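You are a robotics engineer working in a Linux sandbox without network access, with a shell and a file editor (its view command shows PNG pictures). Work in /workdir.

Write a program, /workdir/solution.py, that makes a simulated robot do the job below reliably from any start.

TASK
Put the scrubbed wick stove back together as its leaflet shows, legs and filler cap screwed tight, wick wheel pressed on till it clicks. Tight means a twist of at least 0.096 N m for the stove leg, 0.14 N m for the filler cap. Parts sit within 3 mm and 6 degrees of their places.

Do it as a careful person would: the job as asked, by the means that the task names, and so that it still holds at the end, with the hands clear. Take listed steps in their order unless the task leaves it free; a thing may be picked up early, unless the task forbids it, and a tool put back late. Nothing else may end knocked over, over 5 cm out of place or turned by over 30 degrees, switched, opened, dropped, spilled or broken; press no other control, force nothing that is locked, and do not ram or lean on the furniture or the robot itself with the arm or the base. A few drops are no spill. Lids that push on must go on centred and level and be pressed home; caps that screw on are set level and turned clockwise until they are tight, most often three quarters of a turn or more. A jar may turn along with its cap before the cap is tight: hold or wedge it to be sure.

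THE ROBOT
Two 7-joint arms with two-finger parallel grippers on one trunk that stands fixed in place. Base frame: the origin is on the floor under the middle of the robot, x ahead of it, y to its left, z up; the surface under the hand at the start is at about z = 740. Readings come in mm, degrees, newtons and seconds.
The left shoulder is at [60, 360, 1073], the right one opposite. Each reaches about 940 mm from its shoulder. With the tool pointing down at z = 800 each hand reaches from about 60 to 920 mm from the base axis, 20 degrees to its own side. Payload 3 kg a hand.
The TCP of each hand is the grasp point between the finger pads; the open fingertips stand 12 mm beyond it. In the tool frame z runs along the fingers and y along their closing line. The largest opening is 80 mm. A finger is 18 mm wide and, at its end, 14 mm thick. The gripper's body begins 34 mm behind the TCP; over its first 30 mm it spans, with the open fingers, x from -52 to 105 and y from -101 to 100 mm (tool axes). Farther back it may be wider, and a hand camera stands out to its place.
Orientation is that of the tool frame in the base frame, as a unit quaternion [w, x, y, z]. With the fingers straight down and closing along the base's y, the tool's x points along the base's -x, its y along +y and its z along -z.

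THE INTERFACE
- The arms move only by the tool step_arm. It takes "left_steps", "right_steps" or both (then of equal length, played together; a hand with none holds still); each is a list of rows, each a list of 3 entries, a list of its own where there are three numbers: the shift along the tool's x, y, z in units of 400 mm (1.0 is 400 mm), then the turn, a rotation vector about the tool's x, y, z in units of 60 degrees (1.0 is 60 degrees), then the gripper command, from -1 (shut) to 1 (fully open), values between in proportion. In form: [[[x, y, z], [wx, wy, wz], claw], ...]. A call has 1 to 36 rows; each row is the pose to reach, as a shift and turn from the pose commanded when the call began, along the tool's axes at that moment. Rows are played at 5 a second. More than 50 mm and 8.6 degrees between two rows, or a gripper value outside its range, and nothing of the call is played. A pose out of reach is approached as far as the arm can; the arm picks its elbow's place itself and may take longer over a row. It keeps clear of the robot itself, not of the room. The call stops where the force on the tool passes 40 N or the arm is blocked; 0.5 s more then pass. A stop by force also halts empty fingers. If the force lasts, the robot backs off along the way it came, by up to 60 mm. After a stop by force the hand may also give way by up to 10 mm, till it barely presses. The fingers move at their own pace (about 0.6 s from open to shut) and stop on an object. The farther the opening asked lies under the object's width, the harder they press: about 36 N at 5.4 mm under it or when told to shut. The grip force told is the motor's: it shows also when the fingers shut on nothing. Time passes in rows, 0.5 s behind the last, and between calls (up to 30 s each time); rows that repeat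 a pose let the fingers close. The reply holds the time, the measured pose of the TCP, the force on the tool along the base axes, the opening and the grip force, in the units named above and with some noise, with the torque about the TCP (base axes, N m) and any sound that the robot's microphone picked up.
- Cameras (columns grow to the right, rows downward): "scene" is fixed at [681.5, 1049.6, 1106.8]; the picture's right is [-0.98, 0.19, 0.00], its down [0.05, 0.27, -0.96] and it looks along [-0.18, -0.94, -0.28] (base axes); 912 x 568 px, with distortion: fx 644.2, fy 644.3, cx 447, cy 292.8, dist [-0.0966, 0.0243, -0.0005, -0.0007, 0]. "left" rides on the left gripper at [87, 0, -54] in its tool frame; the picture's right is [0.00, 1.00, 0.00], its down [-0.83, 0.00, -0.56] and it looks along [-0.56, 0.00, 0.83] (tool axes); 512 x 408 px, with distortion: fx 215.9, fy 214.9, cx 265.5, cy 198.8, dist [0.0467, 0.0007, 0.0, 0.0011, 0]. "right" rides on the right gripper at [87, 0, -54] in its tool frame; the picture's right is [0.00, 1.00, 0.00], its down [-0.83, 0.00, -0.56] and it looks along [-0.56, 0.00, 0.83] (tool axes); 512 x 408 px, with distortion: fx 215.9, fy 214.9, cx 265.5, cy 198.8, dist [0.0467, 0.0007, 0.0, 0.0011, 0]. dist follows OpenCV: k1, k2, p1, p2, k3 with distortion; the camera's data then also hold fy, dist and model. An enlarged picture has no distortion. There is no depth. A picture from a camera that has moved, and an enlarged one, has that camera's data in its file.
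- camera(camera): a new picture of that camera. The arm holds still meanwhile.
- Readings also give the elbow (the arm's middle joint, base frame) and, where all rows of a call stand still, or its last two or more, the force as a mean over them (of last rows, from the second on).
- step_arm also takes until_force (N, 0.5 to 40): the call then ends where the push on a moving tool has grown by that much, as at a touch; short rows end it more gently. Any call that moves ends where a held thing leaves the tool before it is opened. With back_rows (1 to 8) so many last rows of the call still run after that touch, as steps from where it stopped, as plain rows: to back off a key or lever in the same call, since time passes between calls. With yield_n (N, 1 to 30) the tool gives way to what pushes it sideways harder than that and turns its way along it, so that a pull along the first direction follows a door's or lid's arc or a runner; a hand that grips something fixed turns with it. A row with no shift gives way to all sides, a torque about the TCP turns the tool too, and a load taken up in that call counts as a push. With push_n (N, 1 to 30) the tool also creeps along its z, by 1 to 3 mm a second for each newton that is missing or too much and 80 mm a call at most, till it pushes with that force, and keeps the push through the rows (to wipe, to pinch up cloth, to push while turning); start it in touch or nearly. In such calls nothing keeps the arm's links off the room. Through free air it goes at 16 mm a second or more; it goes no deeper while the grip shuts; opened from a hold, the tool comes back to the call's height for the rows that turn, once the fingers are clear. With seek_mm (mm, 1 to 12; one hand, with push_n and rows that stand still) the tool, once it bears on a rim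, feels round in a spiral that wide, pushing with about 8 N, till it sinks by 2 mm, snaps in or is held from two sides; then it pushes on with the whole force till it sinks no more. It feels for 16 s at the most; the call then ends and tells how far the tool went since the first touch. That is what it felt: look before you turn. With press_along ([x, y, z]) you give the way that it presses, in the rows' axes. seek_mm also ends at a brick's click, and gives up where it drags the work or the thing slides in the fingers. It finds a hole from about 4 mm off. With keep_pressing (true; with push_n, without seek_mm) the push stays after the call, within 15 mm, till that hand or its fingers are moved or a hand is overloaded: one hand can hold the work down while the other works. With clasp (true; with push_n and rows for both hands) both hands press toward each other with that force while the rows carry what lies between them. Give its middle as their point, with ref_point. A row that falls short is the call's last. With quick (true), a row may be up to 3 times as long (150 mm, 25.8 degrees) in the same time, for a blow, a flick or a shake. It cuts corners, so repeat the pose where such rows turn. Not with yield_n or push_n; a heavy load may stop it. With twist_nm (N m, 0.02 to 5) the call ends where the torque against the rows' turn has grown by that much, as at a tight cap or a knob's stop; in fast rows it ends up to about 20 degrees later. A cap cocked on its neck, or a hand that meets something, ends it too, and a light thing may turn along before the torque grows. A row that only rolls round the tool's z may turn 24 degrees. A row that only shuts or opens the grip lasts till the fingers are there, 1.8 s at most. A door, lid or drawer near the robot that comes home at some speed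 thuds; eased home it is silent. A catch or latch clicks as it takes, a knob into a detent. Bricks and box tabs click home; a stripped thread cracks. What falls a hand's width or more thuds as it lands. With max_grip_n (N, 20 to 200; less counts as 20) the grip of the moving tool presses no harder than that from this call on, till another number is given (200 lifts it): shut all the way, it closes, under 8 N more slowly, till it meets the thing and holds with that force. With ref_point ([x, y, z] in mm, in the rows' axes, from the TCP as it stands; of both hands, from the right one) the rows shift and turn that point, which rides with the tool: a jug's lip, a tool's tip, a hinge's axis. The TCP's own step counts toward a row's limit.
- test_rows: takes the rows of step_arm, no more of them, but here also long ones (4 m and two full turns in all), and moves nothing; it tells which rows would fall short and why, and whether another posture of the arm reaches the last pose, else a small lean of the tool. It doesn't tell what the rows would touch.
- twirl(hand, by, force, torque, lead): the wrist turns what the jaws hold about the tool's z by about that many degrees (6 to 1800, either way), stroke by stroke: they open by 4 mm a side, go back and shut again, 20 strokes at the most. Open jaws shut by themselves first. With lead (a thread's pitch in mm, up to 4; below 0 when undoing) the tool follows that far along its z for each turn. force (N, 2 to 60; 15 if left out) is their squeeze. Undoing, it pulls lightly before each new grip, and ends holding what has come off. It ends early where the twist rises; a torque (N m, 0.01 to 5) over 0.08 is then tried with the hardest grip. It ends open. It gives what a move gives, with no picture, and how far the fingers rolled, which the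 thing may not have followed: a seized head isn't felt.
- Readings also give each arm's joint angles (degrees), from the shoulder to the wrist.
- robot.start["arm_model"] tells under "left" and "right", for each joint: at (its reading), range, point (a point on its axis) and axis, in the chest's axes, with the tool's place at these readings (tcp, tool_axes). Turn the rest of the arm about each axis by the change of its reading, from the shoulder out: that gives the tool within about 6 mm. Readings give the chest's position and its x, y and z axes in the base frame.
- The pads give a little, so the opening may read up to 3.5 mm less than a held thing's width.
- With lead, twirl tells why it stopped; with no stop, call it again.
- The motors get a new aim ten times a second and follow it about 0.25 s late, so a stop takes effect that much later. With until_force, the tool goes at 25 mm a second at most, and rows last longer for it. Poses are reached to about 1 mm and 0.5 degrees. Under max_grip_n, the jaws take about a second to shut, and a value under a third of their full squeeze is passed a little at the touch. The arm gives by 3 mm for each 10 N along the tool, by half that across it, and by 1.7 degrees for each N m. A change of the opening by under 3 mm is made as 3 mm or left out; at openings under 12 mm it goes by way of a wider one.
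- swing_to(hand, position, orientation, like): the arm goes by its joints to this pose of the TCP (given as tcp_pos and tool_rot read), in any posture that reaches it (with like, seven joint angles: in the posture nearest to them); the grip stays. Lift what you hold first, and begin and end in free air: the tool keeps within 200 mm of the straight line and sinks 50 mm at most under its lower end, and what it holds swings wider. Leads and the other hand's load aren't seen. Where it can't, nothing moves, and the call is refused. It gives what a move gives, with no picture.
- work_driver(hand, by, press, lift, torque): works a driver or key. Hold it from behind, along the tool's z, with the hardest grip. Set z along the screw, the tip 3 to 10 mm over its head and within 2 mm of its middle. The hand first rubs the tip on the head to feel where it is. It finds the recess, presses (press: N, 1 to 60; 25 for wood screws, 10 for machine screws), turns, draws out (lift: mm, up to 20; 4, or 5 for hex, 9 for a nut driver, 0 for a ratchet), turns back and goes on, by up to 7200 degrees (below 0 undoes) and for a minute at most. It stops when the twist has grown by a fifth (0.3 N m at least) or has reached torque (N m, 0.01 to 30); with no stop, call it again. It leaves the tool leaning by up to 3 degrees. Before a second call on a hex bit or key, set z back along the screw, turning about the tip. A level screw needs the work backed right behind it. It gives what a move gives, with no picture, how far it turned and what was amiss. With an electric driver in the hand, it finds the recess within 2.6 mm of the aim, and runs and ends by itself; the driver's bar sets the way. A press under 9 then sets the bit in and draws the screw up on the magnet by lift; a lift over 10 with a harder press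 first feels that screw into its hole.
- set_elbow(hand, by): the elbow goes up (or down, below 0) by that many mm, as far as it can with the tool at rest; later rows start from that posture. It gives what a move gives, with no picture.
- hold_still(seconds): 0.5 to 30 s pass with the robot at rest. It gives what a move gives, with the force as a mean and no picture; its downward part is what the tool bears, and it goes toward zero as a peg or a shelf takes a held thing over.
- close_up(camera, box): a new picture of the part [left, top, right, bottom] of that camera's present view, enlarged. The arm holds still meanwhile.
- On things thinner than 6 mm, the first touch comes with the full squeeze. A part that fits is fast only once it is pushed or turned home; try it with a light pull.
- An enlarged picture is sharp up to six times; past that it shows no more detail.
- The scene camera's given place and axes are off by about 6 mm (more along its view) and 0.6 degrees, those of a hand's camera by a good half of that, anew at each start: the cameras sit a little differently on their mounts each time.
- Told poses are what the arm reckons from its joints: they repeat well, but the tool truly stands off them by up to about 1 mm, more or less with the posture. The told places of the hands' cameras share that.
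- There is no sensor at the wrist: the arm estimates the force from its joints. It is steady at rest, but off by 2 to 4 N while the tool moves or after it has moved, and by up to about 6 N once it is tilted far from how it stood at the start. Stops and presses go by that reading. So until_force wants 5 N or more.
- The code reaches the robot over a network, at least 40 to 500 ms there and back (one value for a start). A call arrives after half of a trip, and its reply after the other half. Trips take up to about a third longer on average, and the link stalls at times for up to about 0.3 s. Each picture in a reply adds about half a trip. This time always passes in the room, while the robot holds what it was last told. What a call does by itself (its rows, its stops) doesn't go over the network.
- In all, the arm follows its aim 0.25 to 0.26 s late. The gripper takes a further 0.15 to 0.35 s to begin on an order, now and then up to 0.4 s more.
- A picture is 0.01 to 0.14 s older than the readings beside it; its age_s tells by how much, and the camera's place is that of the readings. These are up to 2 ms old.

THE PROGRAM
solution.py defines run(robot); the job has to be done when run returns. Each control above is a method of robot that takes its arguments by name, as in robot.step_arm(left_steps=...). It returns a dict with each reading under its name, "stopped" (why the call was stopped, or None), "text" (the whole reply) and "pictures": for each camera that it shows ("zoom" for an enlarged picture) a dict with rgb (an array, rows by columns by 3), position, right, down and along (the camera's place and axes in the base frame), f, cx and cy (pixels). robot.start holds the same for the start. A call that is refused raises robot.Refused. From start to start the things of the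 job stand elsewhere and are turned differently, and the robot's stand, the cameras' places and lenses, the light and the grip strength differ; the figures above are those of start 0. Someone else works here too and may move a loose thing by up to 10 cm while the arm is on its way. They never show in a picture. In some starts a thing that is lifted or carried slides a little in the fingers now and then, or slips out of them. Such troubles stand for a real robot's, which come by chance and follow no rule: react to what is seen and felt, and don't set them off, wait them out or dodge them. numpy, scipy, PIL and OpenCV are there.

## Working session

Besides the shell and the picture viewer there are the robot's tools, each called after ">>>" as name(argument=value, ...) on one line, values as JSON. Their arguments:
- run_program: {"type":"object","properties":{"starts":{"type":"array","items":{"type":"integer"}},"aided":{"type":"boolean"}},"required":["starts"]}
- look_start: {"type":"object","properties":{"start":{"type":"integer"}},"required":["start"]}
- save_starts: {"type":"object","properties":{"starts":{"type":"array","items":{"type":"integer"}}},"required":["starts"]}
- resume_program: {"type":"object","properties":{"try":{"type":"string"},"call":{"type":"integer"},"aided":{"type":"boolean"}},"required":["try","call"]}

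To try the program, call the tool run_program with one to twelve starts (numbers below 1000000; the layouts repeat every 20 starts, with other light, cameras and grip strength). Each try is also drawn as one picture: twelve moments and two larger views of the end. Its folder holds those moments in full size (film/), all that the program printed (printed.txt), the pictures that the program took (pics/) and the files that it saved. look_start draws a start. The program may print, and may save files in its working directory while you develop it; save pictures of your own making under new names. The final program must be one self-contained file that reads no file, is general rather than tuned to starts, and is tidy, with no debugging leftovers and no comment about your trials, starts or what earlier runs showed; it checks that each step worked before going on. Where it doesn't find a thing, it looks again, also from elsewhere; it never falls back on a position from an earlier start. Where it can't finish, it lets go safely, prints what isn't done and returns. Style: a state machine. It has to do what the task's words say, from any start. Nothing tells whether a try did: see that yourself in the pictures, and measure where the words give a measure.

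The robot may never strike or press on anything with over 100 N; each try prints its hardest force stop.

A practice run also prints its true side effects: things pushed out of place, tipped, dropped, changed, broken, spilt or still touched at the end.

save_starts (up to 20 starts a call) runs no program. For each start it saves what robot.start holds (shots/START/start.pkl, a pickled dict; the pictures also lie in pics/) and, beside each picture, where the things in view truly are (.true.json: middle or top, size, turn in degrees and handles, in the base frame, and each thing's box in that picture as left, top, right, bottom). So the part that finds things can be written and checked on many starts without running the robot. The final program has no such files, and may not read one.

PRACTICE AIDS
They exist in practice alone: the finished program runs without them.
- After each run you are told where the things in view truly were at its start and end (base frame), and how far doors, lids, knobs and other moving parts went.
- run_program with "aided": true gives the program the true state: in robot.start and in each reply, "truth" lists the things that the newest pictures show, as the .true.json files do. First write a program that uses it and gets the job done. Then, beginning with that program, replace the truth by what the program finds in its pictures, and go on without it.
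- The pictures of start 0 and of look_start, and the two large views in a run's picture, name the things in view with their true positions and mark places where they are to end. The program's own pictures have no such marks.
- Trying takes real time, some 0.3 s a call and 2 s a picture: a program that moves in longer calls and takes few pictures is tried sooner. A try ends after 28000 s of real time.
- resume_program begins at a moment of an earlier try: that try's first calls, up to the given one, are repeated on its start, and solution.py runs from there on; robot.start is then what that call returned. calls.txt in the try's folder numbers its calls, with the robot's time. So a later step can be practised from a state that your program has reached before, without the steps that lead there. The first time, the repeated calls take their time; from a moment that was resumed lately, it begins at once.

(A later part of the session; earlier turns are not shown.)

```bash
cd /workdir && cat src/30_vision.py
```

```text
# --------------------------------------------------------------------------------------- vision


# Ranges of log(red / blue), log(green^2 / (red * blue)) and brightness, with the mat taken as white.
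TINTS = {"blue": ((-9, -0.5), (-0.4, 0.4), (0.1, 9)), "red": ((0.5, 9), (-9, -0.4), (0.15, 9)),
         "brass": ((0.3, 9), (0.17, 9), (0.25, 9)), "green": ((-9, 0.25), (0.25, 9), (0.05, 9)),
         "black": ((-0.4, 0.4), (-0.3, 0.25), (0, 0.42)), "steel": ((-0.35, -0.06), (-0.2, 0.1), (0.5, 9)),
         "grey": ((-0.05, 0.25), (-0.1, 0.12), (0.1, 0.68)), "white": ((-0.08, 0.14), (-0.1, 0.12), (0.6, 9)),
         "wick": ((-0.15, 0.22), (-0.15, 0.2), (0.45, 9)), "glossy": ((-0.4, 0.4), (-0.3, 0.25), (-9, 0.42))}
MISTAKEN = {"black": ["grey"], "grey": ["black", "glossy"], "glossy": ["black", "grey", "steel"]}


def disc(radius):
    return cv2.getStructuringElement(cv2.MORPH_ELLIPSE, (2 * radius + 1,) * 2)


class View:
    """A picture without distortion, and the pose of the hand that took it."""

    def __init__(self, picture, tool, mount, opening, white):
        self.rgb = picture["rgb"]
        self.smooth = cv2.GaussianBlur(self.rgb.astype(np.float32), (0, 0), 0.8)
        self.focal, self.centre = picture["f"], np.array([picture["cx"], picture["cy"]])
        self.tool, self.mount, self.opening, self.white = tool, mount, opening, white
        self.masks = {}

    @property
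    def camera(self):
        return self.tool @ self.mount

    @property
    def eye(self):
        return self.camera[:3, 3]

    def project(self, points):
        q = apply(inverse(self.camera), points)
        return self.focal * q[..., :2] / np.maximum(q[..., 2:], 1) + self.centre

    def ray(self, pixel):
        return unit(self.camera[:3, :3] @ np.append((np.asarray(pixel) - self.centre) / self.focal, 1))

    def on_plane(self, pixel, z):
        ray = self.ray(pixel)
        return self.eye + ray * (z - self.eye[2]) / ray[2]

    def pixels_per_mm(self, point):
        return self.focal / max(apply(inverse(self.camera), point)[2], 1)

    def inside(self, pixels, margin=3):
        size = np.array(self.rgb.shape[1::-1])
        return ((pixels >= margin) & (pixels <= size - 1 - margin)).all(-1)

    def outline(self, shape, T, screens=()):
        """Visible edge points of a shape at T: in its own frame, in pixels, and their normals."""
        own, tangents = shape.edges(apply(inverse(T), self.eye))
        points = apply(T, own)
        pixels = self.project(points)
        along = self.project(points + 0.1 * tangents @ T[:3, :3].T) - pixels
        normals = along[:, ::-1] * (1, -1) / (np.linalg.norm(along, axis=1, keepdims=True) + 1e-9)
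        seen = self.inside(pixels) & ~behind_fingers(self, points)
        seen[seen] = ~screened(points[seen], self.eye, screens)
        return own[seen], pixels[seen], normals[seen]

    def dotted(self):
        """Where the picture is thick with dark dots, as on the pierced sleeves."""
        radius = int(np.clip(2.2 * self.pixels_per_mm(self.on_plane(self.centre, TABLE_HEIGHT + 50)), 2, 12))
        grey, slant = self.smooth.mean(2) + 4, np.eye(2 * radius + 1, dtype=np.uint8)
        strokes = [slant, slant[::-1].copy(), slant.max(0, keepdims=True), slant.max(1, keepdims=True)]
        dots = grey < 0.94 * np.min([cv2.morphologyEx(grey, cv2.MORPH_CLOSE, stroke) for stroke in strokes], 0)
        patches = cv2.morphologyEx(dots.astype(np.uint8), cv2.MORPH_CLOSE, disc(2 * radius))
        return cv2.morphologyEx(patches, cv2.MORPH_OPEN, disc(radius))

    def mask(self, tint):
        if tint not in self.masks:
            balanced = self.smooth / self.white
            balanced = balanced / np.percentile(balanced.max(2), 80) + 0.025
            red, green, blue = np.moveaxis(balanced, 2, 0)
            traits = [np.log(red / blue), np.log(green ** 2 / (red * blue)), balanced.max(2)]
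            if tint == "brass":     # shaded wood leans the same way, but less and over wide areas
                traits[1] -= np.clip(ndimage.grey_opening(cv2.blur(traits[1], (5, 5)), 15), 0, 0.35)
            if tint == "glossy":    # black with bluish highlights
                traits[2] -= 3 * np.clip(-traits[0] - 0.02, 0, 0.1)
            inside = [(low <= trait) & (trait <= high) for trait, (low, high) in zip(traits, TINTS[tint])]
            self.masks[tint] = np.float32(np.all(inside, 0) | (self.dotted() if tint == "grey" else False))
        return self.masks[tint]

    def unclaimed(self, tint, things):
        """The mask of a tint, without the pixels that known things of a like tint cover."""
        mask = self.mask(tint).copy()
        for thing in things:
            if thing.kind.tint in [tint, *MISTAKEN.get(tint, [])]:
                pixels = self.project(apply(thing.pose, thing.shape.surface))
                free = np.ones_like(mask)
                columns, rows = np.round(pixels[self.inside(pixels, 0)]).astype(int).T
                free[rows, columns] = 0
                mask *= cv2.erode(free, np.ones((2 * int(min(self.pixels_per_mm(thing.middle), 12)) + 3,) * 2))
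        return mask

    def sample(self, image, pixels):
        """The image's values at an array of pixels of any shape."""
        flat = pixels.reshape(-1, 2).astype(np.float32)
        rows = np.pad(flat, ((0, 256 - len(flat) % 256), (0, 0))).reshape(-1, 256, 2)
        values = cv2.remap(image, rows, None, cv2.INTER_LINEAR, borderMode=cv2.BORDER_REPLICATE)
        return values.reshape(-1, *image.shape[2:])[:len(flat)].reshape(pixels.shape[:-1] + image.shape[2:])


def screened(points, eye, screens):
    """Whether one of the things stands between each point and eye."""
    hidden = np.zeros(len(points), bool)
    rays = points - eye
    rays /= np.linalg.norm(rays, axis=1, keepdims=True)
    for thing in screens:
        aside = np.linalg.norm(np.cross(rays, thing.middle - eye), axis=1)
        near = aside < np.hypot(thing.shape.radius, thing.shape.height / 2)
        if near.any():
            back = inverse(thing.pose)
            hidden[near] |= thing.shape.hides(apply(back, points[near]), apply(back, eye))
    return hidden


def white_of(views):
    """The colour of the mat, which is the palest large thing in the views."""
    colours = np.vstack([view.smooth.reshape(-1, 3) for view in views])
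    paleness = colours.min(1)
    low, high = np.percentile(paleness, (72, 92))
    return np.median(colours[(low <= paleness) & (paleness <= high)], 0)


def finger_boxes(opening):
    """Opposite corners of the boxes that make up the two fingers, in the tool frame."""
    layers = [(9, 0, 14, -7, 12), (9.5, 6, 19, -13, -7), (10, 10, 23, -19, -13), (10.5, 11, 26, -34, -19)]
    return [((-half, min(ys), z0), (half, max(ys), z1))
            for half, inner, outer, z0, z1 in layers for side in (-1, 1)
            for ys in [(side * (opening / 2 + inner), side * (opening / 2 + outer))]]


def behind_fingers(view, points, margin=1.2):
    """Whether the fingers of the hand that took the view cover each point."""
    boxes = np.array(finger_boxes(view.opening))
    eye = view.mount[:3, 3]
    rays = apply(inverse(view.tool), points) - eye
    rays = np.where(abs(rays) < 1e-6, 1e-6, rays)
    a, b = (boxes[:, :1] - margin - eye) / rays, (boxes[:, 1:] + margin - eye) / rays
    enter, leave = np.minimum(a, b).max(2), np.maximum(a, b).min(2)
    return ((enter < leave) & (enter < 1.05)).any(0)


def match_edges(view, shape, T, reach, screens=()):
    """For each model edge point, the picture's edge within reach pixels along its normal."""
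    own, pixels, normals = view.outline(shape, T, screens)
    if len(own) == 0:
        return own, pixels, normals, np.zeros(0), np.zeros(0)
    steps = np.arange(-reach - 1, reach + 1.01, 0.5)
    across = pixels[:, None] + normals[:, None] * steps[:, None]
    along = (normals[:, ::-1] * (-1, 1))[:, None]
    profile = sum(view.sample(view.smooth, across + k * along) for k in (-1.5, 0, 1.5)) / 3
    slope = np.linalg.norm(profile[:, 2:] - profile[:, :-2], axis=2)
    peak = (slope[:, 1:-1] >= slope[:, 2:]) & (slope[:, 1:-1] > slope[:, :-2])
    merit = peak * np.sqrt(slope[:, 1:-1]) * np.exp(-0.5 * (steps[2:-2] / (0.6 * reach)) ** 2)
    best, rows = merit.argmax(1) + 1, np.arange(len(own))
    before, strength, after = slope[rows, best - 1], slope[rows, best], slope[rows, best + 1]
    fraction = np.clip(0.5 * (before - after) / np.minimum(before - 2 * strength + after, -1e-6), -0.5, 0.5)
    offset = steps[best + 1] + 0.5 * fraction
    return own, pixels + normals * offset[:, None], normals, offset, strength * (merit.max(1) > 0)


def edge_equations(view, T, match, tolerance):
    """Misses in pixels, their weights, the points, and how the misses grow as the points move."""
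    own, found, normals, _, strength = match
    points = apply(T, own)
    q = apply(inverse(view.camera), points)
    miss = ((view.project(points) - found) * normals).sum(1)
    slope = np.column_stack([normals, -(normals * q[:, :2]).sum(1) / q[:, 2]]) * view.focal / q[:, 2:]
    weight = np.clip((strength - 1.5) / 5, 0, 1) / (1 + (miss / tolerance) ** 2)
    return miss, weight, points, slope @ view.camera[:3, :3].T


def twist_columns(points, slope, frame):
    """Derivatives of the misses by a shift along and a turn about the axes of a frame."""
    R = frame[:3, :3]
    return np.hstack([slope @ R, np.radians(np.cross(points - frame[:3, 3], slope) @ R)])


def fit(views, shape, T, spread, reach=3.0, frame=None, screens=()):
    """Refines a pose on the edges in the views, from up to reach mm away.

    spread tells how far the pose may be off: along, then about the axes of the frame.
    """
    middle = apply(T, shape.middle)
    frame = placed(T, middle) if frame is None else frame
    prior = np.diag(1 / np.maximum(spread, 1e-3) ** 2)
    twist, start = np.zeros(6), T
    scale = [view.pixels_per_mm(middle) for view in views]
    for share in (1, 0.7, 0.5, 0.3, 0.15, 0):
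        reaches = [np.clip(share * reach * s, 2, 30) for s in scale]
        matches = [match_edges(view, shape, T, r, screens) for view, r in zip(views, reaches)]
        for _ in range(3):
            H, g = prior.copy(), prior @ twist
            for view, match, r in zip(views, matches, reaches):
                miss, weight, points, slope = edge_equations(view, T, match, max(0.6, r / 4))
                J = twist_columns(points, slope, frame)
                H += 0.2 * (J.T * weight) @ J
                g += 0.2 * (J.T * weight) @ miss
            twist -= np.linalg.solve(H, g)
            T = frame @ pose(twist[:3], twist[3:]) @ inverse(frame) @ start
    return pose(T[:3, 3], turn_of(T))


def support(views, shape, T, screens=(), slack=0.5):
    """The share of the shape's visible edges that the views confirm to within slack mm."""
    votes = []
    for view in views:
        pixels = max(1.3, slack * view.pixels_per_mm(apply(T, shape.middle)))
        *_, offset, strength = match_edges(view, shape, T, 2 * pixels, screens)
        votes += list(np.clip((strength - 1.5) / 3, 0, 1) * (abs(offset) < pixels))
    return np.mean(votes) if len(votes) >= 20 else 0.0


def measure_in_hand(view, kind, held, grasp):
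    """The pose in the tool frame of a part that was last held so; None if it is gone.

    It may have slid downward, as the hand stands now or as it stood at the grasp.
    """
    twist = 1.5 if kind.period or kind.grip.offset else 0

    def attempt(start):
        T = fit([view], kind.shape, view.tool @ start, (1.0, 0.5, 0.8, 1.5, 1.5, twist), 2.5, view.tool)
        return support([view], kind.shape, T), inverse(view.tool) @ T

    share, best = attempt(held)
    if share < 0.8:
        slides = [pose(-T[2, :3] * (1, 0, 1) * slip) for T in (view.tool, grasp) for slip in (3, 6, 9, 12)]
        slid = max((attempt(T @ held) for T in slides), key=lambda result: result[0])
        if slid[0] > share + 0.12:
            share, best = slid
    return best if share > 0.35 else None


def slide(view, shape, T, reach, screens=()):
    """The level shift of T, within reach mm, that lays its outline best on the picture's edges."""
    own, pixels, normals = view.outline(shape, T, screens)
    if len(own) < 20:
        return T, 0.0
    keep = slice(None, None, max(1, len(own) // 150))
    points, normals = apply(T, own[keep]), normals[keep]
    step = max(1.5 / view.pixels_per_mm(points.mean(0)), reach / 30)
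    blurred = cv2.GaussianBlur(view.smooth, (0, 0), 0.5 * step * view.pixels_per_mm(points.mean(0)))
    line = np.arange(-reach, reach + step / 2, step)
    shifts = np.array([(x, y, 0) for x in line for y in line])
    pixels = view.project(points + shifts[:, None])
    contrast = np.linalg.norm(view.sample(blurred, pixels + normals) - view.sample(blurred, pixels - normals), axis=2)
    merit = (np.sqrt(np.minimum(contrast, 40)) * view.inside(pixels)).mean(1)
    return pose(shifts[merit.argmax()]) @ T, merit.max()


def calibrate_mount(views, poses):
    """The camera's mount and the tank's pose that reconcile the tank poses fitted view by view."""
    turn = max(range(0, 360, 60), key=lambda turn: sum(
        support([view], TANK.shape, T @ spin(turn), slack=1.5) for view, T in zip(views, poses)))
    poses = [fit([view], TANK.shape, T @ spin(turn), (5, 5, 8, 0.5, 0.5, 2), 2) for view, T in zip(views, poses)]
    matches = [match_edges(view, TANK.shape, T, 2) for view, T in zip(views, poses)]
    tank = pose(poses[0][:3, 3], EZ * heading(poses[0][:3, 0]))
    mount, drift = views[0].mount, np.zeros(12)
    prior = np.diag(1 / np.array([50, 50, 50, 0.01, 0.01, 10, 4, 4, 4, 0.4, 0.4, 0.4]) ** 2)
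    for tolerance in (30, 10, 3, 1, 0.6, 0.6):
        H, g = prior.copy(), prior @ drift
        for view, match in zip(views, matches):
            miss, weight, points, slope = edge_equations(view, tank, match, tolerance)
            J = np.hstack([twist_columns(points, slope, tank), -twist_columns(points, slope, view.camera)])
            H += 0.05 * (J.T * weight) @ J
            g += 0.05 * (J.T * weight) @ miss
        change = -np.linalg.solve(H, g)
        drift += change
        tank, mount = tank @ pose(change[:3], change[3:6]), mount @ pose(change[6:9], change[9:])
        for view in views:
            view.mount = mount
    return mount, tank


def plan_view(view, image, z, corner, size, step):
    """The image as it lies on the level plane at z: rows run along x, columns along y."""
    x, y = np.meshgrid(*(corner[k] + step * np.arange(int(size[k] / step)) for k in (0, 1)), indexing="ij")
    pixels = view.project(np.stack([x, y, np.full(x.shape, z)], -1))
    return view.sample(image, pixels), view.inside(pixels, 1)


def rough_tank(view, z):
    """Middle of the largest green disc at height z, or None where there is none of the tank's size."""
    corner, step = view.eye[:2] - (400, 600), 3.0
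    plan, seen = plan_view(view, view.smooth, z, corner, (900, 1200), step)
    green = (plan[..., 1] > 1.25 * plan[..., 0] + 3) & (plan[..., 1] > 1.1 * plan[..., 2]) & seen
    green = ndimage.binary_fill_holes(ndimage.binary_closing(green, iterations=3))
    depth = ndimage.distance_transform_edt(green) * step
    if depth.max() < 0.9 * TANK.shape.radius:
        return None
    return np.append(corner + step * np.array(np.unravel_index(depth.argmax(), depth.shape)), z)
```

```bash
cd /workdir && cat src/32_bench.py src/35_kinematics.py
```

```text
# ---------------------------------------------------------------------------------------- bench


LEAFLET_GAP = 55        # the leaflet leans back from this far behind the mat
WALL_GAP = 195          # a wall runs this far right of the mat
SILL_GAP = 150          # and, along the mat's front half, a window sill this far
PERCHED = 0.75          # the trust in a part that seems to lie on or in another
SURE = 0.7              # the likeness at which a search looks no further


class Relief:
    """The height of everything on the bench, in cells of a millimetre."""

    def __init__(self, corner, heights):
        self.corner, self.heights = corner, heights

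    def cells(self, points):
        return tuple(np.clip(points[..., k] - self.corner[k] + 0.5, 0, self.heights.shape[k] - 1).astype(int)
                     for k in (0, 1))

    def under(self, points):
        return self.heights[self.cells(points)]

    def with_things(self, things):
        heights = self.heights.copy()
        for thing in things:
            points = apply(thing.pose, thing.shape.surface)
            np.maximum.at(heights, self.cells(points), points[:, 2].astype(np.float32))
        return Relief(self.corner, heights)

    def widened(self, *margins):
        """A relief with a layer for each margin, in which everything is wider by that much."""
        brushes = [disc(margin) if margin < 12 else np.ones((2 * margin + 1,) * 2) for margin in margins]
        return Relief(self.corner, np.dstack([cv2.dilate(self.heights, brush) for brush in brushes]))

    def gaps(self, points, poses):
        """For each pose and layer, how high above the relief the lowest of the points stays."""
        return np.array([(placed_points[:, 2:] - self.under(placed_points).reshape(len(points), -1)).min(0)
                         for T in poses for placed_points in [apply(T, points)]])

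    def resting(self, shape, T, shifts):
        """The level shifts of T, each given the height that sets the shape down on the relief."""
        points = apply(T, shape.hull) + shifts[:, None] * (1, 1, 0)
        return np.column_stack([shifts[:, :2], (self.under(points) - points[..., 2]).max(1)])


class Stove:
    """The tank and what is seated on it, as one shape in the tank's frame."""

    middle = EZ * TANK_TOP

    def __init__(self, tank, things):
        self.parts = [Thing(thing.kind, inverse(tank.pose) @ thing.pose) for thing in things if thing.seated]

    def edges(self, eye):
        points, tangents = [], []
        for part in self.parts:
            own, along = part.shape.edges(apply(inverse(part.pose), eye))
            points.append(apply(part.pose, own))
            tangents.append(along @ part.pose[:3, :3].T)
        points, tangents = np.vstack(points), np.vstack(tangents)
        seen = ~screened(points, eye, self.parts)
        return points[seen], tangents[seen]


class Bench:
    """The table with its mat, the tank, and the things as they were last seen."""

    def __init__(self, tank, views):
        self.tank = Thing(TANK, tank, seated=True)
        self.things = [self.tank]
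        self.level = tank[2, 3]
        corner, size = np.round(tank[:2, 3]) - (350, 750), (900, 1500)
        votes = sum(np.prod(plan_view(view, view.mask("white"), self.level, corner, size, 1), 0) for view in views)
        pale = cv2.morphologyEx((votes > 0.9).astype(np.uint8), cv2.MORPH_OPEN, np.ones((21, 21)))
        pale |= Relief(corner, np.zeros(size, np.float32)).with_things(self.things).heights > 0
        labels = ndimage.label(pale)[0]
        counts = [(labels == labels[350, 750]).sum(axis) for axis in (1, 0)]
        self.mat = corner + np.transpose([np.flatnonzero(count > 0.3 * count.max())[[0, -1]] for count in counts])
        self.lay_out()

    def lay_out(self):
        """The ground that things rest on, and the room that the hands keep out of."""
        corner = self.mat[0] - 300
        (front, right), (back, left) = (self.mat - corner).astype(int)
        heights = np.full((back + 300, left + 300), self.level - MAT_THICKNESS, np.float32)
        heights[front:back + 1, right:left + 1] = self.level
        self.ground = Relief(corner, cv2.erode(heights, np.ones((9, 9))))
        rows, columns = np.indices(heights.shape, np.float32)
        leaflet = np.clip(1.7 * (rows - back - LEAFLET_GAP), 0, 280)
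        wall = columns < right - np.where(rows < (front + back) / 2 + 20, SILL_GAP, WALL_GAP)
        self.room = Relief(corner, np.float32(heights + leaflet + 900 * wall))

    def others(self, thing):
        return [other for other in self.things if other is not thing]

    def holding(self, things):
        """The bench as it would be with these things on it."""
        bench = copy(self)
        bench.things = list(things)
        return bench

    def spots(self, step):
        """A grid over the mat and the table around it."""
        return grid_over(*(self.mat + [(-70, -190), (60, 190)]), step)

    def track_stove(self, views, screens, reach=0):
        """Moves the stove to where the views show it, up to reach mm away; returns whether they do."""
        stove = Stove(self.tank, self.things)

        def attempt(T):
            T = fit(views, stove, T, (1.5, 1.5, 1, 0, 0, 0.5), 2.5, screens=screens)
            return support(views, stove, T, screens, 1.0), raised(T, self.level - T[2, 3])

        share, best = attempt(self.tank.pose)
        if reach and share < 0.7:
            view = min(views, key=lambda view: np.linalg.norm(view.project(self.tank.middle) - view.centre))
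            starts = [self.tank.pose @ spin(yaw) for yaw in np.linspace(-reach, reach, 9) / 4]
            T, _ = max((slide(view, stove, T, reach, screens) for T in starts), key=lambda hit: hit[1])
            moved = attempt(fit(views, stove, T, (6, 6, 0, 0, 0, 4), 2 + reach / 25, screens=screens))
            if moved[0] > share + 0.12:
                share, best = moved
        if share < 0.45:
            return False
        for thing, part in zip([thing for thing in self.things if thing.seated], stove.parts):
            thing.pose = best @ part.pose
        return True

    def anchor(self, view, screens):
        """Corrects the place of a view by the stove, so that it measures from there."""
        T = fit([view], Stove(self.tank, self.things), self.tank.pose, (1, 1, 1, 0, 0, 0), 1.5, screens=screens)
        view.tool = self.tank.pose @ inverse(T) @ view.tool

    def grounded(self, views, thing):
        """The pose of a thing with the depth that follows from its resting on the ground, if it does."""
        gap = self.ground.gaps(thing.shape.hull, [thing.pose])[0, 0]
        if abs(gap) > 3:
            return thing.pose
        return fit(views, thing.shape, raised(thing.pose, -gap), (2, 2, 0, 0, 0, 0), 2, pose(thing.middle), self.others(thing))


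def grid_over(low, high, step):
    x, y = np.meshgrid(np.arange(low[0], high[0], step), np.arange(low[1], high[1], step))
    return np.column_stack([x.ravel(), y.ravel(), np.zeros(x.size)])


def turns_at(kind, tilt):
    """The orientations to try for a kind of part that rests at a tilt."""
    shape = kind.shape
    sweep = max(shape.height / 2, shape.radius) * np.sin(np.radians(tilt))
    headings = np.linspace(0, 360, int(np.clip(1.3 * sweep, 8, 60)) if sweep > 1 else 1, endpoint=False)
    return [spin(angle) @ pose(turn=EY * tilt) for angle in headings]


def painted(kind, T):
    """Points of a part that show its tint; steel shows it only where it faces up."""
    points = apply(T, kind.shape.painted)
    return points[points[:, 2] > points[:, 2].max() - 15] if kind.tint == "steel" else points


def best_two(scores):
    """The mean of the two best views' scores."""
    return np.sort(scores, 0)[-2:].mean(0)


def contrast_merit(view, shape, T, shifts):
    """How well the outline lies on the picture's edges, for each shift of T."""
    merit = np.zeros(len(shifts))
    tiles = shifts[:, :2] // 100 @ (1, 1000)
    for tile in np.unique(tiles):
        chosen = tiles == tile
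        there = pose(shifts[chosen].mean(0)) @ T
        own, _, normals = view.outline(shape, there)
        if len(own) >= 20:
            keep = np.linspace(0, len(own) - 1, 48).astype(int)
            pixels = view.project(apply(T, own[keep]) + shifts[chosen, None])
            across = normals[keep] * max(1.5, 1.2 * view.pixels_per_mm(there[:3, 3]))
            contrast = view.sample(view.smooth, pixels + across) - view.sample(view.smooth, pixels - across)
            merit[chosen] = np.sqrt(np.minimum(np.linalg.norm(contrast, axis=2) / 50, 1)).mean(1)
    return merit


def guesses(views, masks, kind, tilt, ground, relief, spots):
    """Poses at which a part would rest on the relief and match the views, the likeliest first."""
    turns = [placed(T, -painted(kind, T).mean(0)) for T in turns_at(kind, tilt)]
    centres = spots + EZ * (relief.under(spots) - apply(turns[0], kind.shape.hull)[:, 2].min())[:, None]
    span = np.linalg.norm(painted(kind, turns[0]), axis=1).min() + 6
    near = []
    for view, mask in zip(views, masks):
        gap, at = cv2.distanceTransform((mask == 0).astype(np.uint8), cv2.DIST_L2, 3), view.project(centres)
        near.append((view.sample(gap, at) < span * view.pixels_per_mm(centres.mean(0))) & view.inside(at, 0))
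    likely = best_two(near) >= (0.5 if kind.wick else 1)
    found = []
    for T in turns:
        shifts = relief.resting(kind.shape, T, spots[likely])
        merit = np.zeros((len(views), len(shifts)))
        for row, view, mask, shown in zip(merit, views, masks, np.array(near)[:, likely]):
            at = view.project(painted(kind, T) + shifts[shown, None])
            row[shown] = (view.sample(mask, at) * view.inside(at)).mean(1)
        merit *= np.where(shifts[:, 2] > ground.resting(kind.shape, T, shifts)[:, 2] + 5, PERCHED ** 2, 1)
        colour = best_two(merit)
        keep = np.argsort(-colour)[:min(6000 // len(turns) + 100, (colour > 0.25).sum())]
        merit, shifts = np.sqrt(merit[:, keep]), shifts[keep]
        for row, view in zip(merit, views):
            row[row > 0] *= contrast_merit(view, kind.shape, T, shifts[row > 0])
            if kind.wick:
                row *= 0.3 + 0.7 * view.sample(view.mask("wick"), view.project(apply(T, EZ * kind.wick) + shifts))
        found += [(value, T, shift) for value, shift in zip(best_two(merit), shifts)]
    return (pose(shift) @ T for _, T, shift in sorted(found, key=lambda entry: -entry[0]))


def refine(views, kind, T, screens, lean, reach):
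    """Fits a part that is near T, letting it lean by about so many degrees."""
    shape = kind.shape
    across = unit(np.cross(EZ, T[:3, 2] + 1e-3 * EX))
    frame = pose(apply(T, shape.middle), EZ * heading(across))
    turns = (lean / 3, 0, lean) if abs(T[2, 2]) < 0.1 else (lean, lean, 2 * lean * abs(T[:2, 2]).max())
    T = fit(views, shape, T, (6, 6, 2.5 if lean else 1.5, *turns), reach, frame, screens)
    if kind.period:
        yaws = np.arange(-kind.period / 2, kind.period / 2, 2.5)
        T = max((T @ spin(yaw) for yaw in yaws), key=lambda T: support(views, shape, T, screens, 1.0))
        T = fit(views, shape, T, (3, 3, 1.5, lean, lean, 3), 2.5, screens=screens)
    return T


def likeness(views, masks, kind, T, screens):
    """How well the views confirm a part by its edges, its colour and its standing out, from 0 to 1."""
    shape, scores = kind.shape, []
    for view, mask in zip(views, masks):
        points = painted(kind, T)
        pixels = view.project(points)
        seen = view.inside(pixels) & ~screened(points, view.eye, screens) & ~behind_fingers(view, points)
        if seen.mean() > 0.3:
            halo = view.project(apply(T, shape.halo[shape.beside(shape.halo, apply(inverse(T), view.eye))]))
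            wick = view.sample(view.mask("wick"), view.project(apply(T, [EZ * kind.wick])))[0] if kind.wick else 1
            scores.append((support([view], shape, T, screens, 0.9), view.sample(mask, pixels[seen]).mean(), wick,
                           view.sample(mask, halo).sum() / max(len(halo), 1)))
    if not scores:
        return 0.0
    edges, colour, wick, halo = np.transpose(scores)
    doubt = 1 if len(scores) >= min(2, len(views)) else 0.6
    return float(doubt * edges.mean() * np.sqrt((colour.max() + best_two(colour)) / 2 * (0.3 + 0.7 * wick.mean())
                                                * min(1.2 - halo.mean(), 1)))


def settle(views, masks, kind, T, screens, reach=3.5):
    """The part that the views show near T; it is taken as upright unless it clearly leans."""
    shares = [view.inside(view.project(painted(kind, T))).mean() for view in views]
    near = [views[k] for k in np.argsort(shares)[-4:] if shares[k] > 0]
    options = [(refine(near, kind, T, screens, 10, reach), 0.9 if T[2, 2] > 0.9 else 1.0)]
    if T[2, 2] > 0.97:
        upright = turned(T, swing(T[:3, 2], EZ), apply(T, kind.shape.points.mean(0)))
        options.append((refine(near, kind, upright, screens, 0, reach), 1.0))
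    elif abs(T[2, 2]) < 0.5:
        options.append((refine(near, kind, turned(T, EZ * 180, painted(kind, T).mean(0)), screens, 10, reach), 1.0))
    things = [Thing(kind, T, trust * likeness(views, masks, kind, T, screens)) for T, trust in options]
    return max(things, key=lambda thing: thing.likeness)


def search(views, kind, bench, known, spots, count):
    """The things of a kind that the views show at the spots, beside the known ones; the best first."""
    shape, relief, found = kind.shape, bench.ground.with_things(known), []
    for rank, tilt in enumerate(kind.tilts):
        sure = [thing for thing in found if thing.likeness > SURE]
        if rank > 1 and len(sure) >= count:
            break
        masks, tried = [view.unclaimed(kind.tint, known + sure[:count - 1]) for view in views], []
        for T in guesses(views, masks, kind, tilt, bench.ground, relief, spots):
            middle = apply(T, shape.middle)
            axes = [axis for at, axis in tried if np.linalg.norm(at - middle) < max(shape.radius, 15)]
            if len(axes) < 3 and all(angle_between(axis, T[:3, 2]) > 15 for axis in axes):
                tried.append((middle, T[:3, 2]))
                thing = settle(views, masks, kind, T, known)
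                enclosed = any(np.linalg.norm((thing.middle - other.middle)[:2]) < other.shape.radius - shape.radius
                               for other in known if other.kind is not SOCKET)
                if enclosed or abs(bench.ground.gaps(shape.hull, [thing.pose])[0, 0]) > 6:
                    thing.likeness *= PERCHED
                found = distinct(found + [thing])
                if len(tried) > 2 * max(count - len(sure), 0) + 2:
                    break
    return found


def distinct(things):
    """The best of the things, without those that overlap a better one."""
    kept, cores = [], np.zeros((0, 3))
    for thing in sorted(things, key=lambda thing: -thing.likeness):
        core = apply(thing.pose, np.outer(np.linspace(0.1, 0.9, 7), 2 * thing.shape.middle))
        if (np.linalg.norm(core[:, None] - cores, axis=2) > 1.7 * thing.shape.radius).all():
            kept.append(thing)
            cores = np.vstack([cores, core])
    return kept


# ----------------------------------------------------------------------------------- kinematics


class Chain:
    """The joints of one arm, to foresee its posture at a pose of the tool."""

    EASY = np.array([0, 10, 0, 110, 0, 65, -45.0])              # elbow up, wrist in the middle of its range
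    STIFFNESS = np.array([0.1, 0.1, 1, 0.1, 0.6, 0.1, 0.05])    # how dear each joint's way from there is

    def __init__(self, start, side):
        model = start["arm_model"][side]
        chest = pose(start["chest position"])
        chest[:3, :3] = np.transpose(start["chest axes"])
        self.zero, self.range = np.array(model["at"]), np.array(model["range"])
        self.range[3, 0] = 36       # the arm is all but stretched there
        self.points = apply(chest, model["point"])
        self.axes = np.array([unit(axis) for axis in model["axis"]]) @ chest[:3, :3].T
        tool = pose(model["tcp"])
        tool[:3, :3] = Rotation.from_matrix(np.transpose(model["tool_axes"])).as_matrix()
        self.tool = chest @ tool

    def forward(self, joints):
        """For rows of joint angles: the tool's poses, and a point on and the direction of each axis."""
        T = np.tile(np.eye(4), (len(joints), 1, 1))
        points, axes = [], []
        for point, axis, angle in zip(self.points, self.axes, (joints - self.zero).T):
            points.append(T[:, :3, :3] @ point + T[:, :3, 3])
            axes.append(T[:, :3, :3] @ axis)
            step = np.tile(np.eye(4), (len(joints), 1, 1))
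            step[:, :3, :3] = Rotation.from_rotvec(np.outer(angle, axis), degrees=True).as_matrix()
            step[:, :3, 3] = point - step[:, :3, :3] @ point
            T = T @ step
        return T @ self.tool, np.stack(points, 1), np.stack(axes, 1)

    def solve(self, goals):
        """The easiest joint angles for each goal, and how far (mm or degrees) they fall short of it."""
        goals = np.asarray(goals)
        joints = np.tile(self.EASY, (len(goals), 1))
        reach = goals[:, :2, 3] - self.points[0, :2]
        bearing = np.degrees(np.arctan2(reach[:, 1], reach[:, 0]))
        joints[:, 0] = bearing * np.sign(self.axes[0, 2])
        joints[:, 6] += wrap((yaw_of(goals) - bearing) * np.sign(self.axes[6, 2]) - self.EASY[6])
        for pull in [0.3] * 12 + [0] * 4:
            tools, points, axes = self.forward(joints)
            turn = Rotation.from_matrix(goals[:, :3, :3] @ tools[:, :3, :3].transpose(0, 2, 1)).as_rotvec(degrees=True)
            miss = np.hstack([(goals[:, :3, 3] - tools[:, :3, 3]) / 5, turn])
            J = np.concatenate([np.radians(np.cross(axes, tools[:, None, :3, 3] - points)) / 5, axes], 2)
            H = J @ J.transpose(0, 2, 1) + 0.002 * np.eye(7)
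            g = J @ miss[..., None] + 0.002 * pull * (self.STIFFNESS * (self.EASY - joints))[..., None]
            step = np.linalg.solve(H, g)[..., 0]
            step /= np.maximum(abs(step).max(1, keepdims=True) / 25, 1)
            joints = np.clip(joints + step, self.range[:, 0] + 6, self.range[:, 1] - 6)
        return joints, abs(miss * (5, 5, 5, 1, 1, 1)).max(1)
```

```bash
cd /workdir && cat src/40_arm.py src/50_plan.py
```

```text
# ------------------------------------------------------------------------------------------ arm


class Trouble(Exception):
    """A step did not go as it should."""


class Arm:
    """One arm with its gripper and its camera."""

    def __init__(self, robot, side):
        self.robot, self.side = robot, side
        self.sign = 1 if side == "left" else -1
        self.chain = Chain(robot.start, side)
        self.lens = robot.start["pictures"][side]
        along = unit([-0.5616, 0, 0.8274])
        self.told_mount = pose((87, 0, -54))
        self.told_mount[:3, :3] = np.column_stack([EY, np.cross(along, EY), along])
        self.mount, self.white = self.told_mount, np.ones(3, np.float32)
        self.calibrated = False
        self.claw = 1.0
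        self.clicked = False
        self.read(robot.start)

    def read(self, reply):
        w, x, y, z = reply[self.side + "_tool_rot"]
        self.tool = pose(reply[self.side + "_tcp_pos"], Rotation.from_quat([x, y, z, w]).as_rotvec(degrees=True))
        self.opening = reply[self.side + "_gripper_width"]
        self.joints = np.array(reply[self.side + "_joint angles"])
        self.force = np.array(reply[self.side + "_contact_force"])
        self.clicked |= bool(re.search("heard:.*(snap|click)", reply["text"]))
        return reply

    def rows(self, poses):
        steps = [inverse(self.tool) @ T for T in poses]
        return {self.side + "_steps": [[(s[:3, 3] / 400).tolist(), (turn_of(s) / 60).tolist(), self.claw]
                                       for s in steps]}

    def play(self, poses, **options):
        """Runs through poses, one row each; returns whether a touch that was asked for ended it."""
        for first in range(0, len(poses), 36):
            stopped = self.read(self.robot.step_arm(**self.rows(poses[first:first + 36]), **options))["stopped"]
            if stopped and "force" in stopped and "until_force" in options:
                return True
            if stopped:
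                raise Trouble(stopped)
        return False

    def unwound(self, T, last_joint):
        """The yaw of a pose, counted on past a half turn as the last joint is."""
        near = heading(T[:3, 3] - self.chain.points[0]) + last_joint * np.sign(self.chain.axes[6, 2])
        return near + wrap(yaw_of(T) - near)

    def route(self, goals, pace=40.0, start=None):
        """Rows through the goals; the hand yaws the way round that its last joint allows."""
        start = self.tool if start is None else start
        joints = self.joints if start is self.tool else self.chain.solve([start])[0][0]
        keys = [np.hstack([start[:3, 3], swing(-EZ, start[:3, 2]), self.unwound(start, joints[6])])]
        for T, joints in zip(goals, self.chain.solve(goals)[0]):
            yaw = keys[-1][6] + wrap(yaw_of(T) - keys[-1][6])
            if abs(yaw - keys[-1][6]) > 10:
                yaw = self.unwound(T, joints[6])
            keys.append(np.hstack([T[:3, 3], swing(-EZ, T[:3, 2]), yaw]))
        rows = []
        for a, b in zip(keys, keys[1:]):
            count = int(max(np.linalg.norm((b - a)[:3]) / pace, np.linalg.norm((b - a)[3:]) / 7)) + 1
            rows += [pose(k[:3], k[3:6]) @ hand_pose((0, 0, 0), k[6]) for k in np.linspace(a, b, count + 1)[1:]]
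        return rows

    def can_follow(self, goals):
        rows = self.route(goals)
        stride = len(rows) // 35 + 1
        return "fall short" not in self.robot.test_rows(**self.rows(rows[::-stride][::-1]))["text"]

    def drawn_in(self, goal):
        """The goal, shifted level toward the shoulder as far as it takes to reach it."""
        inward = unit((self.chain.points[0] - goal[:3, 3]) * (1, 1, 0))
        goals = [pose(inward * shift) @ goal for shift in range(0, 300, 20)]
        return goals[np.argmax(self.chain.solve(goals)[1] < 1)]

    def go(self, *goals, pace=40.0):
        self.play(self.route(goals, pace) + [goals[-1]])
        miss = inverse(goals[-1]) @ self.tool
        if np.linalg.norm(miss[:3, 3]) > 8 or np.linalg.norm(turn_of(miss)) > 4:
            raise Trouble(f"the {self.side} arm fell short")

    def feel(self, goal, force, pace=5.0):
        """Goes slowly to the goal; returns whether something pushed back with that force first."""
        return self.play(self.route([goal], pace) + [goal], until_force=force)

    def creep(self, goal):
        """Goes slowly to a goal with nothing in the way."""
        if self.feel(goal, 12, 5.0 if lean_of(goal) < 35 else 2.5):
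            raise Trouble(f"the {self.side} hand met something")

    def seek(self, reach, force):
        """Presses straight down and feels round for a way in."""
        self.read(self.robot.step_arm(**self.rows([self.tool] * 3), push_n=force, seek_mm=reach,
                                      press_along=(-self.tool[2, :3]).tolist()))

    def lift_elbow(self):
        """Raises the elbow, which swings out little by little as the arm follows rows."""
        postures = np.vstack([self.joints, self.chain.solve([self.tool])[0]])
        now, easy = self.chain.forward(postures)[1][:, 3]
        if np.linalg.norm(easy - now) > 40 and easy[2] > now[2]:
            self.read(self.robot.set_elbow(hand=self.side, by=float(easy[2] - now[2] + 5)))

    def unwind(self):
        """Goes by the joints into the easiest posture; the tool needs free air for it."""
        easy = self.chain.solve([self.tool])[0][0]
        if abs(easy - self.joints).max() > 25:
            x, y, z, w = Rotation.from_matrix(self.tool[:3, :3]).as_quat()
            self.read(self.robot.swing_to(hand=self.side, position=self.tool[:3, 3].tolist(),
                                          orientation=[w, x, y, z], like=easy.tolist()))

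    def twirl(self, angle, torque, pitch):
        """Turns what the jaws hold along a thread; returns how far, and whether the twist rose to the torque."""
        reply = self.robot.twirl(hand=self.side, by=angle, force=15, torque=torque, lead=pitch * np.sign(angle))
        self.read(reply)
        self.aim_jaws(self.opening)
        return abs(float(re.search(r"rolled: (\S+)", reply["text"])[1])), "torque asked" in (reply["stopped"] or "")

    def aim_jaws(self, opening):
        """Sets the opening that the next rows ask for."""
        self.claw = float(np.clip(opening / 40 - 1, -1, 1))

    def set_jaws(self, opening):
        self.aim_jaws(opening)
        self.play([self.tool] * 4)

    def aimed(self, point, distance, yaw, pitch):
        """The tool pose that puts the point in the middle of the picture."""
        T = hand_pose((0, 0, 0), yaw, pitch)
        return placed(T, point - apply(T @ self.mount, EZ * distance))

    def shoot(self, box):
        height, width = self.lens["rgb"].shape[:2]
        box = np.clip(np.round(box), 0, (width, height, width, height)).astype(int).tolist()
        picture = self.robot.close_up(camera=self.side, box=box)["pictures"]["zoom"]
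        axes = np.column_stack([picture["right"], picture["down"], picture["along"]])
        tool = self.tool.copy()
        tool[:3, :3] = Rotation.from_matrix(axes @ self.told_mount[:3, :3].T).as_matrix()
        return View(picture, tool, self.mount, self.opening, self.white)

    def overview(self):
        """The widest picture that the fingers stay out of."""
        f, cx, cy = self.lens["f"], self.lens["cx"], self.lens["cy"]
        return self.shoot((cx - 0.78 * f, cy - 0.92 * f, cx + 0.78 * f, cy + 0.32 * f))

    def look(self, points, margin):
        """An enlarged picture that holds the points and margin mm around them."""
        q = apply(inverse(self.tool @ self.mount), np.atleast_2d(points))
        flat = q[:, :2] / np.maximum(q[:, 2:], 10)
        flat *= 1 + self.lens["dist"][0] * (flat ** 2).sum(1, keepdims=True)
        pixels = self.lens["f"] * flat + (self.lens["cx"], self.lens["cy"])
        border = margin * self.lens["f"] / np.maximum(q[:, 2:], 10)
        size = np.array(self.lens["rgb"].shape[1::-1])
        low, high = np.clip((pixels - border).min(0), 0, size), np.clip((pixels + border).max(0), 0, size)
        half = size * max(((high - low) / size).max(), 1 / 6) / 2
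        middle = np.clip((low + high) / 2, half, size - half)
        return self.shoot(np.concatenate([middle - half, middle + half]))


# ------------------------------------------------------------------------------------- planning


def box_points(boxes, step):
    """Points on the faces of boxes that are given by opposite corners."""
    points = []
    for low, high in boxes:
        axes = [np.linspace(a, b, int((b - a) / step) + 2) for a, b in zip(low, high)]
        grid = np.stack(np.meshgrid(*axes), -1).reshape(-1, 3)
        points.append(grid[((grid == low) | (grid == high)).any(1)])
    return np.vstack(points)


def finger_points(opening):
    return box_points(finger_boxes(opening), 3.5)


HAND_BODY = box_points([
    ((-23, -101, -45), (23, 101, -34)), ((-31, -102, -150), (31, 102, -45)),        # the gripper's housing
    ((-52, -16, -78), (-28, 16, -43)), ((-44, -44, -200), (44, 44, -107)),          # its plug; the wrist
    ((67, -13, -82), (106, 13, -49)), ((31, -8, -100), (70, 8, -70))], 9)           # the camera and its stalk
HAND_SWEEP = np.vstack([circle(0, 0, -34, radius, 24) for radius in (50, 106)])      # the housing as it rolls
FOREARM_BALL = np.vstack([[(0, 0, -40)], circle(0, 0, -28, 28, 8), circle(0, 0, 0, 40, 8)])
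FOREARM_SHELL = (0, 42, 84)     # it stands out along the axis of the sixth joint, toward the other arm
MARGINS = np.array([1, 3, 6, 10, 20])
BARRED = 1000.0         # the cost of what can't be done
DETOUR = 9.0            # the cost of setting a part down on the mat to take it anew
EASY_REACH = 660        # parts are set down no farther ahead, where there is room
STEEPEST = 62           # the most that a hand may lean
PITCHES = range(-150, 151, 15)      # between the fingers and the axis of a part
UPRIGHT_PITCHES = range(-60, 61, 15)
ENDWISE_SLANTS = [(0, 0), (-15, 0), (15, 0), (-30, 0), (30, 0), *product((-10, 0, 10), (-6, 6))]    # turn and shift
AWKWARD = 18            # the cost of a plan above which other ways are weighed
GRASP_ROOM = 10         # by how much the jaws are wider than the part when they come down


@dataclass
class Plan:
    """How a part gets from where it is to where it is set down."""
    cost: float
    arm: Arm
    grasp: np.ndarray           # the tool's pose at the pick
    held: np.ndarray            # the part's pose in the tool frame
    width: float                # of the part between the pads
    origin: np.ndarray          # the part's pose where it is taken
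    target: np.ndarray          # and where it is let go
    homeward: bool              # whether that is its place on the stove

    @property
    def release(self):
        return self.target @ inverse(self.held)

    def resembles(self, other):
        return self.arm is other.arm and all(np.allclose(a[:3, :3], b[:3, :3], atol=0.2) for a, b in (
            (self.grasp, other.grasp), (self.release, other.release)))


class Site:
    """Rates poses of a hand that deals with one thing among all the others."""

    def __init__(self, bench, thing=None):
        self.bench, self.thing = bench, thing
        self.relief = bench.room.with_things(bench.others(thing))
        self.layers = self.relief.widened(*MARGINS)

    def crowding(self, poses, opening):
        """The cost of coming straight down to each pose, which grows as things get near."""
        fingers = self.layers.gaps(finger_points(opening), poses) < 0.8
        body = self.layers.gaps(HAND_BODY, poses) < 1 + MARGINS / 2
        return fingers @ (BARRED, 4, 1.5, 0.5, 0) + body @ (0, BARRED, 3, 1, 0.5)

    def strain(self, arm, poses):
        """The cost of each pose to an arm: of joints near their ends, and of its forearm near things."""
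        joints, short = arm.chain.solve(poses)
        spare = abs(joints[..., None] - arm.chain.range).min(2)
        _, points, axes = arm.chain.forward(joints)
        forearm = np.linspace(points[:, 3], points[:, 4], 7)
        skin = np.vstack([forearm - arm.sign * out * axes[:, 5] for out in FOREARM_SHELL])[..., None, :] + FOREARM_BALL
        low = (skin[..., 2] - self.layers.under(skin)[..., -1]).min((0, 2)) < MARGINS[-1]
        return (BARRED * ((short > 1) | low) + 5 * np.exp(-spare / 14).sum(1) + abs(joints[:, [2, 4]]).sum(1) / 70
                + (lean_of(poses) / 34) ** 3)

    def cost(self, arm, poses, opening):
        poses = np.asarray(poses)
        cost = BARRED * (lean_of(poses) > STEEPEST)
        for rate in (lambda some: self.crowding(some, opening), lambda some: self.strain(arm, some)):
            if (cost < BARRED).any():
                cost[cost < BARRED] += rate(poses[cost < BARRED])
        return cost

    def grasps(self, pitches, endwise):
        """Cost, tool pose, pose in the hand and width for all ways to take hold of the thing."""
        kind, T = self.thing.kind, self.thing.pose
        own = self.bench.ground.with_things([self.thing]).widened(0, 3)
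        if not kind.period:
            T = pose(T[:3, 3], EZ * heading(T[:3, 2])) @ pose(turn=EY * self.thing.tilt)
        ways = [(kind.grip, T @ spin(angle), T @ spin(0 if kind.period else angle)) for angle in kind.grip.angles]
        if endwise and kind.shape.height < 60:
            across = T @ pose(kind.shape.middle, -90 * EY)
            slants = ENDWISE_SLANTS if kind.shape.height > 4 * kind.shape.radius else ENDWISE_SLANTS[:1]
            ways += [(Grip(kind.shape.height, (-4, 4), (-5,)), across @ spin(angle + slant) @ pose(EX * shift), T)
                     for angle in (-90, 90) for slant, shift in slants]
        found = []
        for grip, frame, part in ways:
            fingers, line = finger_points(grip.width + GRASP_ROOM), np.outer(np.arange(*grip.band, 0.5), EZ)
            for pitch, tip, offset in product(pitches, grip.tips, {grip.offset, -grip.offset}):
                along, aslant = polar(1, pitch)
                grasp = frame @ hand_pose((0, offset, tip + max(12 * along, -7 * along) + 9 * abs(aslant)), 0, pitch)
                if lean_of(grasp) > STEEPEST or abs(grasp[2, 1]) > 0.2:
                    continue
                gap = min(self.layers.gaps(fingers, [grasp])[0, 0], own.gaps(fingers, [grasp])[0, 0])
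                grasp = raised(grasp, max(1.5 - gap, 0))
                x, _, z = apply(inverse(grasp) @ frame, line).T
                contact = 0.5 * ((abs(x) < 7.8) & (abs(z - 2.5) < 8.3)).sum()
                if contact >= 4 and own.gaps(HAND_BODY, [grasp])[0, 1] > 2:
                    cost = 18 / min(contact, 9) + 20 * abs(grasp[2, 1]) + min(abs(pitch), 30) / 20
                    cost += self.crowding([grasp], grip.width + GRASP_ROOM)[0]
                    found.append((cost, grasp, inverse(grasp) @ part, grip.width))
        return [entry for entry in found if entry[0] < BARRED]

    def picks(self, arms, pitches, endwise):
        """The grasps that an arm can reach, each with its cost and that arm; the first arm is preferred."""
        grasps = self.grasps(pitches, endwise)
        poses = np.array([entry[1] for entry in grasps])
        picks = [(cost + strain + 2 * rank, arm, *grasp) for rank, arm in enumerate(arms if grasps else [])
                 for (cost, *grasp), strain in zip(grasps, self.strain(arm, poses)) if strain < BARRED]
        return sorted(picks, key=lambda pick: pick[0])

    def plans(self, arms, targets, pitches, homeward):
        """The ways to bring the thing to one of the targets."""
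        plans, known, targets = [], {}, np.array(targets)
        for cost, arm, grasp, held, width in self.picks(arms, pitches, not homeward) if len(targets) else []:
            cost += 0 if homeward else DETOUR
            if cost > min([BARRED] + [plan.cost + 2 for plan in plans]):
                break
            releases, key = targets @ inverse(held), (arm, *np.round(held * (20, 20, 20, 1)).flat)
            if key not in known:
                known[key] = self.cost(arm, releases, width)
            costs = cost + known[key] + abs(wrap(yaw_of(releases) - yaw_of(grasp))) / 200
            plans += [Plan(costs[k], arm, grasp, held, width, grasp @ held, targets[k], homeward)
                      for k in np.argsort(costs)[:2] if costs[k] < BARRED]
        return plans

    def rests(self, tilts, count=3, away_from=None):
        """Poses, at so many free spots of the mat, in which the thing can be set down."""
        shape = self.thing.shape
        reach = shape.radius + (shape.height / 2 if any(tilts) else 0)
        free = ndimage.distance_transform_edt(abs(self.relief.heights - self.bench.level) < 1)
        spots = grid_over(*self.bench.mat, 10)
        room = np.minimum(Relief(self.relief.corner, free).under(spots) - reach, 60)
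        merit = room - np.linalg.norm(spots[:, :2] - self.thing.middle[:2], axis=1) / 15 - BARRED * (room < 5)
        merit -= np.maximum(spots[:, 0] - EASY_REACH, 0) / 2
        if away_from:
            merit -= BARRED * (np.linalg.norm(spots[:, :2] - away_from.middle[:2], axis=1) < 150 + reach)
        poses = []
        for _ in range(count):
            if merit.max() < -BARRED / 2:
                break
            spot = spots[merit.argmax()]
            merit -= BARRED * (np.linalg.norm(spots - spot, axis=1) < 100)
            for yaw, tilt, roll in product(range(0, 360, 20), tilts, (0, 180) if any(tilts) else (0,)):
                T = pose(spot, EZ * yaw) @ pose(turn=EY * tilt) @ pose(-shape.middle, EZ * roll)
                poses.append(raised(T, self.bench.level + 0.5 - apply(T, shape.hull)[:, 2].min()))
        return poses

    def uprighting(self, arms):
        """The ways to set the thing down so that it comes to stand."""
        return (self.plans(arms, self.rests([0]), PITCHES, False)
                or self.plans(arms, self.rests([self.thing.kind.steady]), PITCHES, False))

    def laying(self, arms, homes):
        """The ways to lay the thing down so that it can then be brought home or stood up."""
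        if self.thing.tilt > 120:
            return self.plans(arms, self.rests([90, 105]), PITCHES, False)
        rests, ahead, outlook = self.rests([90], 6), copy(self), []
        for T in rests[::2]:
            ahead.thing = Thing(self.thing.kind, T)
            onward = ahead.plans(arms, homes, UPRIGHT_PITCHES, True) if homes else ahead.uprighting(arms)
            outlook += 2 * [min([BARRED] + [plan.cost for plan in onward])]
        limit = min([BARRED] + [cost + 4 for cost in outlook])
        return self.plans(arms, [T for T, cost in zip(rests, outlook) if cost < limit], PITCHES, False)

    def obstacle(self, arms):
        """A loose thing in the way of the grasp that the fewest of them bar; None if there is none."""
        others = self.bench.others(self.thing)
        loose = [other for other in others if other.kind.grip and not other.seated
                 and np.linalg.norm(other.middle - self.thing.middle) < 150 + other.shape.radius]
        picks = Site(self.bench.holding(set(others) - set(loose)), self.thing).picks(arms, PITCHES, True)
        if not picks or not loose:
            return None
        bars = np.array([[site.crowding([grasp], width + GRASP_ROOM)[0] >= BARRED for *_, grasp, _, width in picks]
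                         for other in loose for site in [Site(self.bench.holding([other]))]])
        best = np.argmin([pick[0] for pick in picks] + 5 * bars.sum(0) + BARRED * ~bars.any(0))
        return loose[bars[:, best].argmax()] if bars.any() else None

    def rise(self, points, poses, margin=20):
        """By how much the poses must be raised for the points to clear everything within margin."""
        return -self.layers.gaps(points, poses)[:, list(MARGINS).index(margin)].min()

    def viewpoints(self, arm, floor):
        """Tool poses above floor for two looks at the thing from different sides."""
        shape, T = self.thing.shape, self.thing.pose
        nearest = max(170, 2.6 * shape.radius, 1.6 * shape.height)
        poses = []
        for yaw, pitch in product(range(-180, 180, 20), (-5, 12)):
            for distance in np.arange(nearest, 700, 20):
                view = arm.aimed(self.thing.middle, distance, yaw, pitch)
                if view[2, 3] > floor and self.rise(HAND_SWEEP, [view]) < -60:
                    poses.append(view)
                    break
        poses = np.array(poses)
        eyes = (poses @ arm.mount)[:, :3, 3]
        points = apply(T, shape.points[::3])
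        hidden = np.array([screened(points, eye, self.bench.others(self.thing)).mean() for eye in eyes])
        cost = self.cost(arm, poses, 80) + 8 * hidden + np.linalg.norm(eyes - self.thing.middle, axis=1) / 100
        first = np.argmin(cost + abs(wrap(yaw_of(poses) - yaw_of(arm.tool))) / 100)
        apart = np.array([angle_between(eye - self.thing.middle, eyes[first] - self.thing.middle) for eye in eyes])
        return poses[first], poses[np.argmin(cost + abs(apart - 42) / 6)]
```

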